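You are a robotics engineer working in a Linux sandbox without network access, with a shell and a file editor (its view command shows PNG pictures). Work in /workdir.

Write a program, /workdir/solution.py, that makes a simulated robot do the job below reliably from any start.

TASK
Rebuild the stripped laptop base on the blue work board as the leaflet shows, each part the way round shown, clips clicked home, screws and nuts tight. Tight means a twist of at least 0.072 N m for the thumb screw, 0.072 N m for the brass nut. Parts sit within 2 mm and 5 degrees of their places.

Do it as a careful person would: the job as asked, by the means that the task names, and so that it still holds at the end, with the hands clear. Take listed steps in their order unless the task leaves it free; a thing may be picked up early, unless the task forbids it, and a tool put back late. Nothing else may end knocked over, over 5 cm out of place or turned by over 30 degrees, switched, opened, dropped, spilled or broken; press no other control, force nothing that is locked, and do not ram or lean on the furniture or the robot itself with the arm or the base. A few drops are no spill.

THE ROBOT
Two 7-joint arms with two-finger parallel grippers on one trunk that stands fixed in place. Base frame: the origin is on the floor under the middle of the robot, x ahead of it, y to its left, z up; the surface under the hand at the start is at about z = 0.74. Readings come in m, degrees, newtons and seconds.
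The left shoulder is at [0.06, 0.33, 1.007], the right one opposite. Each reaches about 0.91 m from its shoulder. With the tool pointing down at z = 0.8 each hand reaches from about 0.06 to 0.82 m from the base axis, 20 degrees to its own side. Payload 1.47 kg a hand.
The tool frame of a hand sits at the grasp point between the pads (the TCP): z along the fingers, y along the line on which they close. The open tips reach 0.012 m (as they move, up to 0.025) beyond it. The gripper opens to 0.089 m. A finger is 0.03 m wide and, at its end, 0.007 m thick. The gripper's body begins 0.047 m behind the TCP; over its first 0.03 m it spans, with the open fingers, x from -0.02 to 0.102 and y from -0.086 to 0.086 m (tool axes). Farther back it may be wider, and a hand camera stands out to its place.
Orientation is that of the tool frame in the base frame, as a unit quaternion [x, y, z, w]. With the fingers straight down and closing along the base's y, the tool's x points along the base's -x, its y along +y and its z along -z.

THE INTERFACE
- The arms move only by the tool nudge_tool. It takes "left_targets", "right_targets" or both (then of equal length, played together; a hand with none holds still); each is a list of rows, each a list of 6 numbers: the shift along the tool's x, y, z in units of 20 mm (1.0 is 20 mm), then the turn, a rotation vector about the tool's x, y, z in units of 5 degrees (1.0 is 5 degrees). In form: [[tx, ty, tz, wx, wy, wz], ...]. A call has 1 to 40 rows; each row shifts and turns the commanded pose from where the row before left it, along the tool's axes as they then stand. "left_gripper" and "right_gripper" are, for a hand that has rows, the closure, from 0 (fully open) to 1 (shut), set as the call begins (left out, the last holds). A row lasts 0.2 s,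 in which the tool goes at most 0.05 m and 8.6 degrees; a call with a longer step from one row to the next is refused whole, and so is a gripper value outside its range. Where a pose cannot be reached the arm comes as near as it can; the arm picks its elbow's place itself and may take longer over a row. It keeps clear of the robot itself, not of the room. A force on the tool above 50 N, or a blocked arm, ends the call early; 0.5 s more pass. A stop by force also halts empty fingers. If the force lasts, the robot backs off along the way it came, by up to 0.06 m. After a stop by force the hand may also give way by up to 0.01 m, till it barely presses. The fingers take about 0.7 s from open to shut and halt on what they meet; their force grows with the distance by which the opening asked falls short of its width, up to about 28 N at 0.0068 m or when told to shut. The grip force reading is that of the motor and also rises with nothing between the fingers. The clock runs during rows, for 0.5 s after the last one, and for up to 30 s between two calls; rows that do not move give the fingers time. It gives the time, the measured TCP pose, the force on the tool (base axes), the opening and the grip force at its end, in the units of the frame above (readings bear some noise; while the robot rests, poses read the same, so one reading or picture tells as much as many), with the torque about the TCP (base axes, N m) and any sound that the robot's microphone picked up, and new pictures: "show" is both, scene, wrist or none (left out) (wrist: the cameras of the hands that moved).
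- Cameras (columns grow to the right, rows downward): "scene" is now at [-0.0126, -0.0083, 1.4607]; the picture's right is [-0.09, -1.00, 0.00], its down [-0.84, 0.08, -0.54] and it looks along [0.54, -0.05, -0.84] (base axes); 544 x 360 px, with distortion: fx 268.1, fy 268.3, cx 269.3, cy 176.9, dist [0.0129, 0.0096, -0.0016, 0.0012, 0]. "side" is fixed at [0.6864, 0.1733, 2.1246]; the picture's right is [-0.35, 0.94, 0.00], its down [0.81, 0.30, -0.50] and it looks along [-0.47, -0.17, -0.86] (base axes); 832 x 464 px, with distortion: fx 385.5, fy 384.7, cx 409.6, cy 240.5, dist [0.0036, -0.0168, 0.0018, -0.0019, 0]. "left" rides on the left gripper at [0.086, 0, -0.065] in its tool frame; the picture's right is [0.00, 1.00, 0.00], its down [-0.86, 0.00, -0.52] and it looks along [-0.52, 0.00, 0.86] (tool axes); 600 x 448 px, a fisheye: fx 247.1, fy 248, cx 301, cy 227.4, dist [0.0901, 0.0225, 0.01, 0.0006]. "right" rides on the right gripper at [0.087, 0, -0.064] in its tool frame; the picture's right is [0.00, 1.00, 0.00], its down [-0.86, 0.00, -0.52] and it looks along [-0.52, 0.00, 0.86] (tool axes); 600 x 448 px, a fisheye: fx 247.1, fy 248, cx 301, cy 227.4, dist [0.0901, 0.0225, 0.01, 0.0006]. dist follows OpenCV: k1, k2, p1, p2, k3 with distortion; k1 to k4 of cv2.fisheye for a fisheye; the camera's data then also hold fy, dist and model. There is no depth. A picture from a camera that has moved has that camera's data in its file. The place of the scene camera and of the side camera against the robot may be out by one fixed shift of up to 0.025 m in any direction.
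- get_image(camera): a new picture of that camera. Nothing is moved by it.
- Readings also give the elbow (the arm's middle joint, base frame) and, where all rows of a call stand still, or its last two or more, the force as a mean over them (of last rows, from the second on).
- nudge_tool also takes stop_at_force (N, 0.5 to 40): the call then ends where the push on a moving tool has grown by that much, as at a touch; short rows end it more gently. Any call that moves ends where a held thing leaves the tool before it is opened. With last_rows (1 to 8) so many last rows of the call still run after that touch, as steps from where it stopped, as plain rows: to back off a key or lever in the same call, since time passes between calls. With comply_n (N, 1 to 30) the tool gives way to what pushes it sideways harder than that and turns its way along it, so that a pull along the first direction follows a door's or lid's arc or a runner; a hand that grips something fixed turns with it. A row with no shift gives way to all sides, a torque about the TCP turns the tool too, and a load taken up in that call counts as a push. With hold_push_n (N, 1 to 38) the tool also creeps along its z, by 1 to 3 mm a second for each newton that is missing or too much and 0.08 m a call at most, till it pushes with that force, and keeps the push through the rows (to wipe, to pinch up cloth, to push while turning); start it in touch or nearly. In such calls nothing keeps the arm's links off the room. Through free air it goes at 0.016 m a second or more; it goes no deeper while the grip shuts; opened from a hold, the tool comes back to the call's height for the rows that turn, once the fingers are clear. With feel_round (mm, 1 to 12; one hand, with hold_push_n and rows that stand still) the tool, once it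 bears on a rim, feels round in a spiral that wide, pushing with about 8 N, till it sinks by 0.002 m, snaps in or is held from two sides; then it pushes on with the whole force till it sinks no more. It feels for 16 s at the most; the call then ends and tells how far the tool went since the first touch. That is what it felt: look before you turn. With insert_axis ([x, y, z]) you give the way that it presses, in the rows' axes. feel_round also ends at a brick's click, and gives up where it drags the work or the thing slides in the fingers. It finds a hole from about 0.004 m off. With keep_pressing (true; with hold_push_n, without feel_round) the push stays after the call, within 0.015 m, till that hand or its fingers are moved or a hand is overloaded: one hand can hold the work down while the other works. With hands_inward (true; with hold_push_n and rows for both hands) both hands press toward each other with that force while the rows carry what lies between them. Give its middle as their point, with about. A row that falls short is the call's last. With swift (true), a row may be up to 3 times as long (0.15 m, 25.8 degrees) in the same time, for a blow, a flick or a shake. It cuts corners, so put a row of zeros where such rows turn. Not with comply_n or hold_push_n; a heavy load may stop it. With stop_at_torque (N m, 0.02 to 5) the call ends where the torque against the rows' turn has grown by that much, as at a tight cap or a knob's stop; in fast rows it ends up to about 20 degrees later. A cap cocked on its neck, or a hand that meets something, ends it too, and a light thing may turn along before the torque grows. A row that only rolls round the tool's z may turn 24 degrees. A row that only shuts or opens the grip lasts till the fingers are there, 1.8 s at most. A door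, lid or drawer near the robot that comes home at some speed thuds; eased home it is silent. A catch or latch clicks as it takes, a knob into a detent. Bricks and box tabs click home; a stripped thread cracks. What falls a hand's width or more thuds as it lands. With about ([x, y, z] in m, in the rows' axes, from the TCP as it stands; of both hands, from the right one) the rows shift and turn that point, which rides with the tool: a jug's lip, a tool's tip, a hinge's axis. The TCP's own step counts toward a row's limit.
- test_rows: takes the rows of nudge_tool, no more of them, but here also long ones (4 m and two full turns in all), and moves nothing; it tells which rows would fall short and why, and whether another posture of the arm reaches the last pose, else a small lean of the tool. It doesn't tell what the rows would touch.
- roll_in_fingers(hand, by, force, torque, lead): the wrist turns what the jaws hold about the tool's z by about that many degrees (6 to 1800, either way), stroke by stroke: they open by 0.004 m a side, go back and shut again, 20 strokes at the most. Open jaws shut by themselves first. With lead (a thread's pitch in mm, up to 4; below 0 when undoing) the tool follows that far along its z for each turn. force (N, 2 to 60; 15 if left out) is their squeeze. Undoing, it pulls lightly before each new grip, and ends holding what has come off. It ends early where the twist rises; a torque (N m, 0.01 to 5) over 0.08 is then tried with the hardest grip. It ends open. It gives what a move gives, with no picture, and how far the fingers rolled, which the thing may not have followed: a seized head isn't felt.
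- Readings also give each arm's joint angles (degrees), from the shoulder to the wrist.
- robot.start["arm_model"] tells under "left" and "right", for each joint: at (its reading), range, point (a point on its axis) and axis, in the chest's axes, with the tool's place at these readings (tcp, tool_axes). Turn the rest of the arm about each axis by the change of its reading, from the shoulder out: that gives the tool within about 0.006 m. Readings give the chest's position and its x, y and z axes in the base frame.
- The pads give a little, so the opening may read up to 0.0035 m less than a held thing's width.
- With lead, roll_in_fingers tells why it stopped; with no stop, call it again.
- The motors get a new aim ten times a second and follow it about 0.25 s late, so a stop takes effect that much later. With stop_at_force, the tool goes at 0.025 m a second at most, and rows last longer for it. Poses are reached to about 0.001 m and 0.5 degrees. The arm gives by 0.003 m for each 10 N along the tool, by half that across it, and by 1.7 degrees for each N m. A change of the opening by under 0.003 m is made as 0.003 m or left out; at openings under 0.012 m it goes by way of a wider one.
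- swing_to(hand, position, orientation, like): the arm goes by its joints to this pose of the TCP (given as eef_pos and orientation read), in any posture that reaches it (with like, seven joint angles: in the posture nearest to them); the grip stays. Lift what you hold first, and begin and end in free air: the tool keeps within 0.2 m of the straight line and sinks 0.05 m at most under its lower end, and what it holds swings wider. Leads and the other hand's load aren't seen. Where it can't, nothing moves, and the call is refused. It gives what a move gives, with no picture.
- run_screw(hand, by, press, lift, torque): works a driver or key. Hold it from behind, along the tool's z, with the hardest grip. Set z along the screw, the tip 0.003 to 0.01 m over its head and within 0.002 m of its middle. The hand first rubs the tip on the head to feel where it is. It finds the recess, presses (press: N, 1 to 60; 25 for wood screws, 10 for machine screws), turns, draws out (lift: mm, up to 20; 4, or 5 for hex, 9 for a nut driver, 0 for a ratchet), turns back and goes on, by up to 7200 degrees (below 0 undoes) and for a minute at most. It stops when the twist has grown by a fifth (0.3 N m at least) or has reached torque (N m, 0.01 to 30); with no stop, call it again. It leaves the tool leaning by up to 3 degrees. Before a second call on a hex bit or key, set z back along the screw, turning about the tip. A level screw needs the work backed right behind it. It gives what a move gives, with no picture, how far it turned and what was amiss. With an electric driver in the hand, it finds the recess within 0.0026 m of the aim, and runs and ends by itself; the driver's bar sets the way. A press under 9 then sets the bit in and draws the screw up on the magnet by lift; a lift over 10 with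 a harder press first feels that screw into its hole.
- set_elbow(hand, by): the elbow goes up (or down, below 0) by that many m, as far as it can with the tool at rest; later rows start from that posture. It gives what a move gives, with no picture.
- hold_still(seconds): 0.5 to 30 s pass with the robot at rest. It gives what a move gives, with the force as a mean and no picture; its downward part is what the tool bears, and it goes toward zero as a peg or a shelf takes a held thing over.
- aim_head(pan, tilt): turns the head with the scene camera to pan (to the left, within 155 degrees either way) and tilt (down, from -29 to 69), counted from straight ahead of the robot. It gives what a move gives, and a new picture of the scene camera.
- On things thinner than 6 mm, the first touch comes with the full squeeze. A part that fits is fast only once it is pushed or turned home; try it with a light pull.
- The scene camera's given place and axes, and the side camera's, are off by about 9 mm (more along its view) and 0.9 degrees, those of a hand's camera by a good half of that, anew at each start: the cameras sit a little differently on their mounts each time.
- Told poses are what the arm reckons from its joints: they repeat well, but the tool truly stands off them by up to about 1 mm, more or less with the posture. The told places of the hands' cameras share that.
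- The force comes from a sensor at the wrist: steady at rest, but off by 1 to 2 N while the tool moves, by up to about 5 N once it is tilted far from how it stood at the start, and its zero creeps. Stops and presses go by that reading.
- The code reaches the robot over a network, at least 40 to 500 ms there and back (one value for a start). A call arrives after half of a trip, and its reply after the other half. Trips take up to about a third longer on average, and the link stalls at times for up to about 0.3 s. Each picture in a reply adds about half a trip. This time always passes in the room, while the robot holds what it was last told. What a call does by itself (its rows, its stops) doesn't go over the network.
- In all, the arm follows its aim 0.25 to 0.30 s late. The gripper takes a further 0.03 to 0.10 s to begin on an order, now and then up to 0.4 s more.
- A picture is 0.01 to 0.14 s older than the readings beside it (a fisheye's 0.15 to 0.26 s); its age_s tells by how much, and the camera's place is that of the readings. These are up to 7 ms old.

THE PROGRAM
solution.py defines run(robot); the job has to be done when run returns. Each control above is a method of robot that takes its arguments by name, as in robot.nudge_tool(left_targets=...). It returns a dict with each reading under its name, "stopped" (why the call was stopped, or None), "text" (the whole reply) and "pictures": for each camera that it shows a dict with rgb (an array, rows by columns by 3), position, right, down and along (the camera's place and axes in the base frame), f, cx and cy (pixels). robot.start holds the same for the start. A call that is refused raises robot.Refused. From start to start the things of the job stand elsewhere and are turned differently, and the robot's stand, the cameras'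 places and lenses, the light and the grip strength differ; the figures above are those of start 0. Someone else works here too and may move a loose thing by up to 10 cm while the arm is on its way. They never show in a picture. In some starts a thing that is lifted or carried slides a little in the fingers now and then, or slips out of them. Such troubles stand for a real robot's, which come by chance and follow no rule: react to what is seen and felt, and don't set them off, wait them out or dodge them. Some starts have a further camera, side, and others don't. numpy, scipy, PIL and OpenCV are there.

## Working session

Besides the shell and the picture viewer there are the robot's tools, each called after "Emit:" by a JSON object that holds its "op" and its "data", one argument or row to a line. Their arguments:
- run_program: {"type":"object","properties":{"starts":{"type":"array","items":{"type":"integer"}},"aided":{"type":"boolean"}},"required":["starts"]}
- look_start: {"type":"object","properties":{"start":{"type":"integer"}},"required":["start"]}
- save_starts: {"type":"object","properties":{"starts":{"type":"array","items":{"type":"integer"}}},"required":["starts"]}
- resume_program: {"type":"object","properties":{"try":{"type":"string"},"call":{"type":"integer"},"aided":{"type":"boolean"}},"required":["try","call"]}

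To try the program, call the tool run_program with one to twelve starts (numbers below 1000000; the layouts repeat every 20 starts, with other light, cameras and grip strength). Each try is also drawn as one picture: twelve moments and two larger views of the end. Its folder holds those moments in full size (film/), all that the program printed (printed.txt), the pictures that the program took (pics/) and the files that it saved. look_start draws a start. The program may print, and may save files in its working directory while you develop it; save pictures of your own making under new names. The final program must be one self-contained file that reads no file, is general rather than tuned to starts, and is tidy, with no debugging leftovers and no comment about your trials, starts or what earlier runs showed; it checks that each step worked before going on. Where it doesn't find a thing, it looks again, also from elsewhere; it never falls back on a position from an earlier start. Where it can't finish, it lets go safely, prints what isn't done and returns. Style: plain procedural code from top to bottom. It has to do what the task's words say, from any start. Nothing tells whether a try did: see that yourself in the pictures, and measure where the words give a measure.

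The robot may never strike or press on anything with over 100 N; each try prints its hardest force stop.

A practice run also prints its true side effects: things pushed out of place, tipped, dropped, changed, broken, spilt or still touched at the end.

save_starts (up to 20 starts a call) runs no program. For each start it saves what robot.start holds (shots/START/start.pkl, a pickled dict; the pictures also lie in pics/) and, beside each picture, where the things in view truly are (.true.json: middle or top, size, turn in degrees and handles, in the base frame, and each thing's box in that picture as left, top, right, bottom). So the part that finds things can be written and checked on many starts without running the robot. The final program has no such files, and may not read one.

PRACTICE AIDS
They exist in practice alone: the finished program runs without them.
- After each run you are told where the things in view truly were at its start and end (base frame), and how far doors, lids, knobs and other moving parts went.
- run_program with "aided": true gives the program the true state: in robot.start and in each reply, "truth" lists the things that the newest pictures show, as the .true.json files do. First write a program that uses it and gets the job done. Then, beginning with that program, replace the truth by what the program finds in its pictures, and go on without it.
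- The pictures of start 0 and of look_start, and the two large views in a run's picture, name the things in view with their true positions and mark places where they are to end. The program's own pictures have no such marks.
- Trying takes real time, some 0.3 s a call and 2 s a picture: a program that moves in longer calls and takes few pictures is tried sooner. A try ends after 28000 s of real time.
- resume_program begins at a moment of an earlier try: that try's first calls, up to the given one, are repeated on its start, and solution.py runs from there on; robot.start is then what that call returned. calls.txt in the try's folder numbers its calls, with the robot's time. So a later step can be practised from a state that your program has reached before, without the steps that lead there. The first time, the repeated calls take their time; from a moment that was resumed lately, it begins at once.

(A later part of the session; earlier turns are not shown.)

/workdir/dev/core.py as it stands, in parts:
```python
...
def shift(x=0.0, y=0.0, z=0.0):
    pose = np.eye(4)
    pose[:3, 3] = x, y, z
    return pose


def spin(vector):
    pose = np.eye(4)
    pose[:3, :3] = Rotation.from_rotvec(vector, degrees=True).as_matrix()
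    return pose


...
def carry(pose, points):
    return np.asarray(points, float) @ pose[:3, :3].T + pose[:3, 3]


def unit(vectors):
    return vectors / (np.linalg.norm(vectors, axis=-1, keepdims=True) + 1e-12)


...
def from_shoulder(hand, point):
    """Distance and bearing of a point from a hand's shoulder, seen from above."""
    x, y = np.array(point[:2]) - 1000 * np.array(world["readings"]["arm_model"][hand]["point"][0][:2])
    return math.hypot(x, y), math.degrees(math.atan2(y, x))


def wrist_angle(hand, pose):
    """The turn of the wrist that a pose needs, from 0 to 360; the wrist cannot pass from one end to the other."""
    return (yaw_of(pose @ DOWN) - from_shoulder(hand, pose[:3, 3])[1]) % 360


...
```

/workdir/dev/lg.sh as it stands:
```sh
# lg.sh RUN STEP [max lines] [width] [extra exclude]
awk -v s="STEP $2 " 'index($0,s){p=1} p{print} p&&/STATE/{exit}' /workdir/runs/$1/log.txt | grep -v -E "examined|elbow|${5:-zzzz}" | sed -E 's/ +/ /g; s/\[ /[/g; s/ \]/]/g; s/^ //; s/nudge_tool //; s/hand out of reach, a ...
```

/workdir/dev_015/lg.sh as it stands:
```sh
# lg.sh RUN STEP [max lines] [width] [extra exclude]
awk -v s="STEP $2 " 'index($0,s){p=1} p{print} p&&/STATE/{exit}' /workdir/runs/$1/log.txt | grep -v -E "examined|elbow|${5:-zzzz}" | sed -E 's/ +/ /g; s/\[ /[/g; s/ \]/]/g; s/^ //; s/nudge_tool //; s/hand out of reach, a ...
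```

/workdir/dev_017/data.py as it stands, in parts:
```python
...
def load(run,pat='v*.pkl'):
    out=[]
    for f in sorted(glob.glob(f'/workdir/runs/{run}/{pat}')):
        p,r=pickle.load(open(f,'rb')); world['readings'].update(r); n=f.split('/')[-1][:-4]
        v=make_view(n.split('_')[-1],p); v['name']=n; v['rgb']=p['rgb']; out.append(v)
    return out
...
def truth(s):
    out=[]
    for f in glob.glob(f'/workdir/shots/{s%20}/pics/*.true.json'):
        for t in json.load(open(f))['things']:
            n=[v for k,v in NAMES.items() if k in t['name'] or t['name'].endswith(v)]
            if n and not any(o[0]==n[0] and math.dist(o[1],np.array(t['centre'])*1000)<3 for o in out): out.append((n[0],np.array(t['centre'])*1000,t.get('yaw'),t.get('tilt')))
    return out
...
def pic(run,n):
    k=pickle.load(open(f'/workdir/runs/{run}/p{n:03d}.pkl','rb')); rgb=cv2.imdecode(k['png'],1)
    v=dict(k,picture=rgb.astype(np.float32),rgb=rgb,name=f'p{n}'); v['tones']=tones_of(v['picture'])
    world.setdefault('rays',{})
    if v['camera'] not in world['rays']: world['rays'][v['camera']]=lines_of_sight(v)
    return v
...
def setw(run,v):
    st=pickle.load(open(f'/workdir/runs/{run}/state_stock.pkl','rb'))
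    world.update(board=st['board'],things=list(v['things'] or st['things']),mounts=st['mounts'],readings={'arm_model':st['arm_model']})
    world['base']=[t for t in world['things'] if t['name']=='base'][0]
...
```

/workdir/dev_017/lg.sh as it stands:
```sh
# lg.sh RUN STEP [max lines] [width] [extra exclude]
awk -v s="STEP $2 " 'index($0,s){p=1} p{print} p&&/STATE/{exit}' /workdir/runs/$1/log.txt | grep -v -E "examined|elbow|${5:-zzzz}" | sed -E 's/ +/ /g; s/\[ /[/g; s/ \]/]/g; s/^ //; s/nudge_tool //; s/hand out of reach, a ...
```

```bash
cd /workdir/dev; sh lg.sh 018_start161 8 75 150 "host|stroke|rolled|set " | grep -v "!!" | head -60
```

```text
241 p091 443.6 STEP 8 screw
246 p093 453.8 plan left hand over [[-21.44 0.62 -10.4] r[1.3 90. -1.3]] 21.37 2.96 False False
247 p093 457.0 UNWIND 1 [[-15.62 -0.19 -12.26] r[0.1 0.2 0.7]] [28.9 -52.1 -32.9 181.2 -33.5 51.3 175.2]
251 p094 464.2 plan left hand over [[-21.43 0.83 -10.4] r[1.7 90. -1.7]] 21.36 2.79 False False
252 p094 466.3 UNWIND 1 [[-9.27 4.03 -16.87] r[0.2 0.3 0.2]] [30.1 -56.6 -37.7 181. -37.9 56. 175.2]
256 p095 473.4 plan left hand over [[-21.52 1.05 -10.4] r[2.2 90. -2.2]] 21.36 2.87 True False
257 p095 475.4 UNWIND 1 [[-6.6 4.99 -16.81] r[0.6 0. 0.1]] [31.6 -58.4 -41.6 180.9 -41.3 57.8 175.2]
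261 p096 482.0 plan left hand over [[-21.42 1.26 -10.4] r[2.6 90. -2.6]] 21.35 2.74 False False
262 p096 484.1 UNWIND 1 [[-5.99 5.01 -15.34] r[0.4 0.5 1.2]] [32.7 -58.8 -42.6 180.8 -42.6 58.7 175.5]
267 p096 493.5 down 33.14 [-6.22 5.54 -33.14] 21.10 [-0.6 0.2 -0.8]
272 p098 499.6 plan left hand over [[-21.52 1.48 -10.4] r[3.1 90. -3.1]] 18.34 10.62 True False
273 p098 503.8 UNWIND 1 [[-10.11 3.78 -14.31] r[-0. 0.3 -0.1]] [30.8 -55.6 -38.7 181.2 -39.2 54.9 175.4]
277 p099 511.1 plan left hand over [[-20.85 1.64 -10.4] r[3.5 89.9 -3.5]] 18.33 10.47 True False
278 p099 514.0 UNWIND 1 [[-7.4 5.78 -16.62] r[-0.1 0. 1.2]] [31.9 -58.6 -41.4 181.1 -42. 57.8 175.3]
282 p100 521.0 plan left hand over [[-20.63 1.83 -10.4] r[4. 89.9 -4.]] 18.32 10.46 True False
283 p100 523.3 UNWIND 1 [[-7.63 4.15 -15.92] r[0.1 -0.3 1.2]] [31.9 -59. -42.1 181.3 -42.4 57.8 175.4]
287 p101 530.5 plan left hand over [[-20.74 2.05 -10.4] r[4.4 89.9 -4.4]] 18.31 10.44 True False
288 p101 532.7 UNWIND 1 [[-6.8 5.17 -16.71] r[-0.1 0. 1.]] [31.7 -59. -41.4 181.3 -42. 58. 175.1]
293 p101 540.9 down 33.91 [-8.68 5.31 -33.91] 18.80 [-0.4 0. -0.6]
298 p103 546.2 plan left hand over [[-23.34 2.56 -10.4] r[4.9 89.9 -4.9]] 18.30 18.57 False False
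299 p103 550.3 UNWIND 1 [[-24.55 7.29 -10.44] r[0.3 1.9 -0.]] [31.2 -55.4 -42.2 181.1 -42.1 51.9 175.]
303 p104 556.8 plan left hand over [[-23.32 2.81 -10.4] r[5.4 89.9 -5.4]] 18.28 18.10 False False
304 p104 559.0 UNWIND 1 [[-12.29 9.28 -21.22] r[0.6 -3.9 2.8]] [34.9 -68.7 -51.5 180.8 -50.9 64.3 175.6]
308 p105 566.0 plan left hand over [[-23.29 3.04 -10.4] r[5.8 89.9 -5.8]] 18.27 18.08 False False
309 p105 568.0 UNWIND 1 [[-5.65 3.71 -14.21] r[0.4 0.1 1.2]] [32.5 -60.2 -43. 181.1 -43. 59.5 175.1]
313 p106 575.9 plan left hand over [[-23.26 3.27 -10.4] r[6.3 89.8 -6.3]] 18.28 18.03 False False
314 p106 578.0 UNWIND 1 [[-5.61 4.43 -13.35] r[0.1 0.2 0.5]] [32.5 -59.6 -42.8 181.1 -43.1 59. 175.4]
321 p106 590.9 drag -1.47 [6. -10.39 0.] [1. -0.7 2.1]
322 p106 592.2 dragged [1.29 -2.88 1.5] [-0.3 -0.1 0.3]
327 p108 597.7 plan left hand over [[-21.24 3.2 -10.4] r[6.7 89.8 -6.7]] 21.29 2.85 False False
328 p108 601.7 UNWIND 1 [[-10.05 4.21 -12.93] r[0.3 0.2 0.5]] [29.8 -55.3 -37.9 181.2 -38.1 54.5 175.4]
332 p109 607.9 plan left hand over [[-21.2 3.41 -10.4] r[7.2 89.8 -7.2]] 21.31 2.67 False False
333 p109 610.1 UNWIND 1 [[-7.07 5.61 -15.27] r[0.3 0.3 -1.2]] [31.4 -57.7 -40.8 180.9 -40.8 57.4 175.4]
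337 p110 617.3 plan left hand over [[-21.16 3.62 -10.4] r[7.6 89.8 -7.6]] 21.32 2.74 False False
338 p110 619.5 UNWIND 1 [[-5.9 3.82 -14.76] r[0.3 0. 2.]] [33.2 -60.9 -44.1 181.3 -44.4 60. 175.4]
342 p111 627.3 plan left hand over [[-21.12 3.83 -10.4] r[8.1 89.7 -8.1]] 21.33 2.71 False False
343 p111 629.6 UNWIND 1 [[-6.69 5.5 -15.33] r[0.1 -0.1 1.]] [32.1 -59.9 -42.6 181.3 -43.1 58.8 175.]
```

```bash
cd /workdir/dev; sh lg.sh 018_start174 16 60 150 "host|stroke|rolled|set " | grep -v "!!" | head -40
```

```text
602 p156 1339.2 STEP 16 cell
607 p158 1348.5 plan left put [[-0. 3. 25.19] r[127.3 -127.3 0.]] 29 0.94 False False
609 p159 1351.1 plan left put [[0. 3. 25.19] r[127.3 -127.3 0.]] 29 0.89 False False
611 p160 1354.8 plan left put [[-0. 3. 25.19] r[127.3 -127.3 -0.]] 29 0.24 False False
613 p160 1358.1 down -0.20 [-0.24 0.28 0.2] 28.90 [0.2 -0.1 0.6]
615 p160 1360.1 shut [[0.24 -0.28 -0.1] r[-0. -0.1 -0.1]] 20.00 [0.1 -0.1 0.6] 21.6
616 p161 1360.1 in hand [-0.75 -0.02 0.26] [-0.01 2.1 0.01]
622 p163 1370.8 touch [[1.27 -0.21 3.26] r[0.3 0. 0.1]] [0.1 -0.3 1.2] [0.01 0. 0.] 20.00
627 p165 1375.1 CHECK cell [[1.13 -3.4 1.35] r[0.1 0.1 0.]] 0.24 -0.90 
631 p167 1379.2 plan left move [[-0. 13. 25.79] r[127.3 -127.3 0.]] 26.11 33.46 False False
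633 p168 1384.9 plan left put [[-0. 3. 25.19] r[-127.3 127.3 0.]] 29 1.37 False False
635 p169 1387.2 plan left put [[0. 3. 25.19] r[-127.3 127.3 0.]] 29 3.14 False False
637 p169 1390.8 down -0.02 [-0.1 -0.32 0.02] 28.90 [0. 0. 0.8]
639 p169 1392.8 shut [[-0.03 0.83 2.08] r[-0.2 -0.1 -0.]] 10.80 [0.7 -0.1 4.3] 0.1
646 p171 1405.4 plan right move [[-3.54 4.64 25.84] r[169. -45.4 -4.3]] 26.18 33.68 False False
648 p172 1409.7 plan right put [[0.01 3. 25.26] r[-127.3 127.3 0.]] 29 34.76 True True
652 p172 1417.1 drag -2.66 [-12. 0. 0.] [0. -0.1 3.2]
653 p172 1418.9 dragged [-11.11 0.03 0.3] [1.2 -1.3 2.8]
659 p174 1430.3 plan left move [[-0. -0. 26.79] r[-127.3 127.3 0.]] 29.11 32.25 False False
661 p175 1434.1 plan left move [[-0. -0. 26.79] r[-127.3 127.3 0.]] 29.11 31.58 False False
663 p175 1438.1 down 0.25 [-0.12 -0.17 -0.25] 28.90 [0. -0.2 0.4]
665 p175 1440.1 shut [[-0.19 0.35 1.75] r[-0.1 0.1 0.2]] 10.80 [0.8 -0.5 2.7] 0.1
672 p177 1453.2 plan right put [[0. 3. 25.19] r[-127.3 -127.3 0.]] 29 37.13 False True
674 p178 1457.3 plan right put [[-0. 3. 25.19] r[127.3 -127.3 0.]] 29 35.50 False True
678 p178 1463.6 drag -0.43 [-10.39 -6. 0.] [-0.4 0.2 2.6]
679 p178 1465.6 dragged [-9.38 -5.71 -1.3] [1.4 0.9 4.4]
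685 p180 1477.2 plan left put [[-0. 3. 25.19] r[127.3 -127.3 0.]] 29 35.70 False True
687 p181 1480.9 plan left put [[0. 3. 25.19] r[-127.3 127.3 -0.]] 29 35.53 False True
691 p183 1484.6 CHECK cell [[0.12 -0.55 0.62] r[-3.6 -0.4 6.3]] 0.65 4.60 
691 p183 1484.6 STATE 16 real 5647
```

```bash
cd /workdir/dev; sh lg.sh 018_start161 8 175 150 "host|stroke|rolled|set |UNWIND" | grep -v "!!" | tail -n +31 | head -14;  grep -n "heard" ../runs/018_start174/log.txt | tail -5 | cut -c1-150; cat > t.py <<'E'
from data import *
st=pickle.load(open('/workdir/runs/018_start161/state_8.pkl','rb')); m=st['arm_model']['left']
for k,v in m.items(): print(k,np.round(v,3).tolist())
f=sorted(glob.glob('/workdir/runs/018_start174/p[0-9]*.pkl'))[-1]; t=pickle.load(open(f,'rb'))['truth']
print(type(t), [ (x['name'],x['centre']) for x in (t['things'] if isinstance(t,dict) else t)])
E
python t.py
```

```text
394 p121 723.1 plan left hand over [[-22.56 6.36 -10.4] r[12.4 89.4 -12.4]] 18.37 18.15 False False
402 p121 738.6 drag -1.54 [8.49 -8.49 0.] [-0.4 -0.4 5.8]
403 p121 740.5 dragged [9.84 -7.55 3.09] [1.1 -0.5 4.1]
408 p123 747.0 plan left hand over [[-0. -0. -20.03] r[-0. -0. -90.]] 21.37 1.48 False False
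410 p124 752.2 plan left hand over [[-0. 0. -20.03] r[-0. 0. -90.]] 21.37 1.70 False False
412 p124 756.5 down -0.42 [-0.37 0.37 0.42] 21.10 [-0.2 0. -0.4]
413 p124 757.8 shut [[1.17 -1. 1.89] r[0. -0.1 0.]] 2.40 [-1.2 -1. 5.9] 24.4
419 p126 765.9 plan left hand over [[0. 0. -20.03] r[0. 0. -30.]] 21.37 1.93 False False
421 p127 770.6 plan left hand over [[-0. 20.98 -10.4] r[69.3 69.3 -69.3]] 21.37 1.55 True False
423 p128 774.3 plan left hand over [[7.89 19.26 -10.4] r[85.4 57.3 -85.4]] 21.27 3.98 True False
425 p129 779.4 plan left hand over [[-0. -0. -20.03] r[-0. -0. -90.]] 21.37 1.86 False False
428 p129 785.3 down 0.24 [-0.15 0.21 -0.24] 20.90 [-0.3 -0.1 -0.4]
429 p129 786.4 shut [[0.15 -0.21 0.24] r[-0.1 -0.2 0.]] 4.10 [-0.2 -0.2 -0.4] 0.0
434 p130 795.9 change [253.68 298.56 750.43] 0.64
368: 575 p148 1290.2    !! nudge_tool heard: snap
384: 601 p156 1337.5    !! nudge_tool heard: snap
426: 679 p178 1465.6    !! nudge_tool heard: snap
447: 715 p191 1520.2    !! nudge_tool heard: snap
462: 739 p199 1561.0    !! nudge_tool heard: snap
at [38.9, -16.65, -14.15, 115.98, -4.07, 80.21, -153.95]
range [[-175.0, 175.0], [-116.0, 118.0], [-175.0, 175.0], [-3.0, 181.0], [-175.0, 175.0], [-95.0, 178.0], [-175.0, 175.0]]
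point [[0.06, 0.33, 0.0], [0.06, 0.33, 0.0], [-0.005, 0.383, 0.281], [0.041, 0.362, 0.295], [0.358, 0.213, 0.313], [0.358, 0.213, 0.313], [0.426, 0.18, 0.216]]
axis [[0.0, 0.0, -1.0], [0.628, 0.778, 0.0], [0.223, -0.18, -0.958], [0.427, 0.902, -0.07], [-0.886, 0.432, 0.17], [0.439, 0.899, -0.0], [0.0, 0.0, 1.0]]Traceback (most recent call last):
  File "/workdir/dev/t.py", line 3, in <module>
    for k,v in m.items(): print(k,np.round(v,3).tolist())
                                  ~~~~~~~~^^^^^
    return _wrapfunc(a, 'round', decimals=decimals, out=out)
    return _wrapit(obj, method, *args, **kwds)
    result = getattr(arr, method)(*args, **kwds)
numpy._core._exceptions._UFuncOutputCastingError: Cannot cast ufunc 'multiply' output from dtype('float64') to dtype('bool') with casting rule 'same_kind'
```

```bash
cd /workdir/dev; cat > t.py <<'E'
from data import *
st=pickle.load(open('/workdir/runs/018_start161/state_8.pkl','rb')); m=st['arm_model']['left']
print({k:v for k,v in m.items() if k not in('at','range','point','axis')})
P=np.array(m['point'])*1000; A=np.array(m['axis'])
def fk(q):
    T=np.eye(4); pts=[]
    for p,a,d in zip(P,A,np.array(q)-m['at']):
        pts.append(carry(T,p)); T=T@shift(*p)@spin(unit(a)*d)@shift(*-p)
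    return np.array(pts)+[0,0,1007],carry(T,np.array(m['tcp'])*1000)+[0,0,1007]
for q in ([28.9,-52.1,-32.9,181.2,-33.5,51.3,175.2],[32.7,-58.8,-42.6,180.8,-42.6,58.7,175.5],[34.9,-68.7,-51.5,180.8,-50.9,64.3,175.6]):
    pts,t=fk(q); print(t,math.dist(t[:2],(60,330)),'wrist',pts[5],math.dist(pts[5],pts[0]),math.dist(pts[5][:2],t[:2]),pts[5][2]-t[2])
f=sorted(glob.glob('/workdir/runs/018_start174/p[0-9]*.pkl'))[-1]; t=pickle.load(open(f,'rb'))['truth']
print(type(t), [ (x['name'],x['centre']) for x in (t['things'] if isinstance(t,dict) else t)])
# how near to a shoulder do things lie
rows=[]
for s in range(20):
    for n,c,*_ in truth(s):
        for h,y in (('l',330),('r',-330)): rows.append((round(math.dist(c[:2],(60,y))),s,n,h,round(math.dist(c[:2],(60,-y)))))
print(sorted(rows)[:16])
E
python t.py; sh lg.sh 018_start173 13 12 150 | head -8; sh lg.sh 018_start171 8 8 150
```

```text
{'slides': [False, False, False, False, False, False, False], 'tcp': [0.4265, 0.1798, 0.0665], 'tool_axes': [[-1.0, -0.0007, 0.0], [-0.0007, 1.0, -0.0001], [0.0, -0.0001, -1.0]]}
[248.22 301.21 809.97] 190.41053353623067 wrist [ 182.95  338.3  1057.05] 133.01059286398734 75.07238308865641 247.079078335423
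[243.48 310.71 812.25] 184.48817796813898 wrist [ 182.34  352.16 1059.7 ] 135.04151500843346 73.85945528753251 247.44450274238375
[251.56 311.05 820.26] 192.49066908018392 wrist [ 177.9   367.22 1061.31] 135.040559025911 92.62733461640333 241.04812887481205
<class 'list'> [('laptop speaker', [0.45, -0.08, 0.757]), ('laptop speaker', [0.45, 0.12, 0.757]), ('red port card', [0.515, 0.154, 0.76]), ('orange switch card', [0.575, 0.105, 0.76]), ('laptop mainboard', [0.521, -0.039, 0.766]), ('socket processor', [0.531, -0.073, 0.764]), ('laptop heat sink', [0.573, -0.082, 0.763]), ('laptop fan', [0.602, -0.084, 0.756]), ('power jack', [0.575, 0.158, 0.758]), ('small drive', [0.517, 0.1, 0.757]), ('thumb screw', [0.475, 0.042, 0.762]), ('thumb screw', [0.567, -0.046, 0.762]), ('brass nut', [0.531, -0.101, 0.774]), ('brass nut', [0.531, -0.044, 0.774]), ('laptop memory', [0.493, -0.001, 0.764]), ('laptop memory', [0.545, -0.001, 0.764])]
[(187, 1, 'screw', 'l', 658), (187, 11, 'nut', 'r', 763), (194, 4, 'speaker', 'l', 685), (194, 13, 'nut', 'r', 767), (202, 11, 'screw', 'l', 646), (214, 11, 'jack', 'l', 759), (216, 4, 'jack', 'l', 544), (222, 4, 'speaker', 'l', 772), (227, 19, 'nut', 'r', 627), (228, 0, 'screw', 'l', 642), (232, 1, 'speaker', 'l', 788), (233, 6, 'jack', 'l', 708), (233, 18, 'fan', 'r', 700), (237, 18, 'jack', 'l', 600), (240, 1, 'jack', 'l', 544), (244, 19, 'jack', 'l', 706)]
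523 p126 1293.0 STEP 13 nut
527 p128 1300.4 plan right move [[-11.26 -6.5 27.93] r[-173.9 -46.6 0.]] 21.57 32.10 False False
529 p129 1306.3 plan right move [[-11.26 -6.5 27.93] r[173.9 46.6 0.]] 21.57 30.95 False False
531 p129 1311.6 down -0.63 [0.15 0.12 0.63] 21.20 [-0.7 0.2 0.]
532 p129 1312.9 shut [[-0.15 -0.12 -0.53] r[0. -0. 0.1]] 12.00 [-0.6 -0.1 0.3] 18.4
533 p130 1312.9 in hand [-2.53 0.02 -0.94] [-0. -0.04 0.]
536 p130 1320.9 laid [0.14 -0.68 0.05] [-0.9 -0.3 1.]
542 p132 1329.0 plan right put [[0. 0. 29.43] r[-127.3 127.3 0.]] 21.40 0.11 False False
222 p086 430.2 STEP 8 screw
227 p088 445.4 plan left hand over [[-21.44 0.12 -10.4] r[0.3 90. -0.3]] 21.37 2.03 False False
229 p089 449.0 plan left hand over [[-21.44 0.34 -10.4] r[0.7 90. -0.7]] 21.37 1.95 False False
231 p089 453.3 down 0.41 [0.52 -0.03 -0.41] 21.60 [0.3 -0.4 -0.6]
232 p089 454.4 shut [[-0.52 0.03 0.51] r[0.1 -0.1 -0.4]] 12.10 [0.3 -0.3 -0.3] 21.5
233 p090 454.4 in hand [0.01 0.11 0.1] [-0.01 -0.46 -0.05]
238 p091 471.8 offered [4.4 0.85 0.44] 0.37 [[-45.62 -1.09 -33.76] r[-0.2 0.5 -0.3]]
240 p092 473.7 offered [3.64 0.76 1.13] 0.68 [[0.7 -0.04 -20.62] r[-0.3 0.3 -0.3]]
```

```bash
cd /workdir/dev; cat > t.py <<'E'
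from data import *
v=pic('018_start161',93); setw('018_start161',v)
for n in (93,94,96,103): 
    v=pic('018_start161',n); print(n,v['tool'][:3,3],wrist_angle('left',v['tool']),from_shoulder('left',v['tool'][:3,3]))
E
python t.py; grep -c UNWIND ../runs/01[78]_*/log.txt | sed 's/.*start//' | tr '\n' ' '; grep -h "UNWIND 1" ../runs/01[78]_*/log.txt | grep -v "18[01]\.[0-9] .*17[45]\.[0-9]\]" | cut -c1-150 | head -20
```

```text
93 [301.8 259.  804.3] 338.4433772142826 (252.0084125579938, -16.36387938111371)
94 [245.3 308.2 815.8] 331.07205897871137 (186.5779461779982, -6.709836807756937)
96 [243.4 310.5 814. ] 328.0030104686888 (184.43375504500256, -6.069170081197912)
103 [285.7 292.8 804.5] 332.6344391783635 (228.74512016652943, -9.359376042550355)
140/log.txt:1 142/log.txt:1 144/log.txt:3 145/log.txt:1 147/log.txt:1 148/log.txt:2 149/log.txt:4 152/log.txt:5 154/log.txt:14 155/log.txt:1 156/log.txt:8 158/log.txt:3 161/log.txt:25 162/log.txt:1 163/log.txt:0 166/log.txt:2 168/log.txt:1 170/log.txt:1 171/log.txt:2 173/log.txt:2 174/log.txt:4 176/log.txt:1 177/log.txt:2 179/log.txt:3  276 p101  544.3 UNWIND 1 [[-11.71  96.26  35.16] r[ -61.1    7.4 -138.4]] [56.7 74.7  6.5 24.1 -6.6 94.1 -1.6]
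 358 p114  769.0 UNWIND 1 [[27.69 -9.24 13.67] r[ 67.    0.1 165.6]] [ 51.3  76.5  -3.1  22.3  -3.   88.  -40.7]
 363 p114  777.8 UNWIND 1 [[ 118.03 -178.65  151.5 ] r[ 30.4 -48.5 -19.3]] [ 11.   -7.2  -0.3 144.9 -40.7  54.8 125.3]
 368 p115  783.4 UNWIND 1 [[  85.37 -133.07   99.91] r[ 21.7 -61.  -16.9]] [-13.  -12.1  26.3 143.8 -20.3  49.4 104.6]
 571 p168 1255.2 UNWIND 1 [[-22.81  34.38 -36.44] r[ 2.  22.3 -9.6]] [  36.9   72.6    0.8   27.8 -158.3  -76.9   94.1]
 582 p168 1278.3 UNWIND 1 [[  7.31   2.93 -26.83] r[ 0.4  3.4 -0.2]] [  43.6   73.8  -22.3   23.6 -155.2  -83.6   96.2]
 616 p179 1349.0 UNWIND 1 [[ 0.57 -1.14 -1.33] r[ 0.1 -0.1  0. ]] [   5.6   22.3  -44.5  106.8 -161.9  -58.2  108.8]
 252 p098  583.0 UNWIND 1 [[16.87 -8.07 -8.03] r[-25.9 -10.4  37.8]] [ 32.3 -84.8 -81.1 180.8 -72.5  67.4 -46.5]
 708 p290 1992.9 UNWIND 1 [[ 12.08  -9.31 -21.48] r[-0.3  0.1  2.2]] [ 23.   79.6 -47.4  20.   46.2  86.6 152.7]
 713 p291 2006.3 UNWIND 1 [[  8.98  -7.17 -18.8 ] r[0.1 0.1 2.6]] [ 16.8  75.9  -6.7  22.1   6.6  82.2 156.5]
 718 p292 2022.2 UNWIND 1 [[  9.82  -5.84 -21.13] r[-0.3  0.1  3.8]] [ 16.6  73.2  -4.5  26.7   4.1  80.1 155.8]
 723 p293 2036.1 UNWIND 1 [[  8.37  -4.48 -19.37] r[-0.1 -0.1  5.1]] [ 17.1  74.1  -7.1  25.5   6.7  80.4 156.3]
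 730 p293 2048.8 UNWIND 1 [[-501.5  -145.4    78.14] r[-0.1 -0.2  3.2]] [ 15.4  71.4   0.   28.7   0.   79.7 161.4]
 919 p359 2571.1 UNWIND 1 [[ 26.26 -12.08  14.  ] r[ 67.3   0.9 164.6]] [ 52.   78.7   2.8  17.9  -8.2  91.3 -34.6]
 924 p359 2580.7 UNWIND 1 [[121.07 173.31 159.98] r[-31.6 -51.1  20.6]] [-13.5 -10.   20.6 146.2 -34.6  52.3 119.9]
 929 p360 2587.2 UNWIND 1 [[ 87.74 131.14 107.98] r[-22.3 -62.2  18.4]] [-16.2 -15.1  26.8 146.1 -17.4  48.6 102.1]
1070 p394 2909.7 UNWIND 1 [[-4.03  1.74  2.74] r[-0.3 -0.2 -0. ]] [-83.5  -3.8 122.7 145.5   6.   32.9  47.6]
 639 p172 1586.4 UNWIND 1 [[12.77 25.94  9.06] r[-1.5 -4.3  2.7]] [ 55.2  78.6 -18.7  25.  -13.   90.3  93.3]
 777 p215 1871.9 UNWIND 1 [[-1.49 -3.48  4.72] r[ 0.4 -0.   0. ]] [  3.   32.9  22.7 102.9 -16.5  47.8  88. ]
 909 p266 2131.5 UNWIND 1 [[2.39 4.09 1.72] r[-0.1  0.  -0.9]] [  5.2   3.9   6.1 143.1  -0.4  32.9 -30.8]
```

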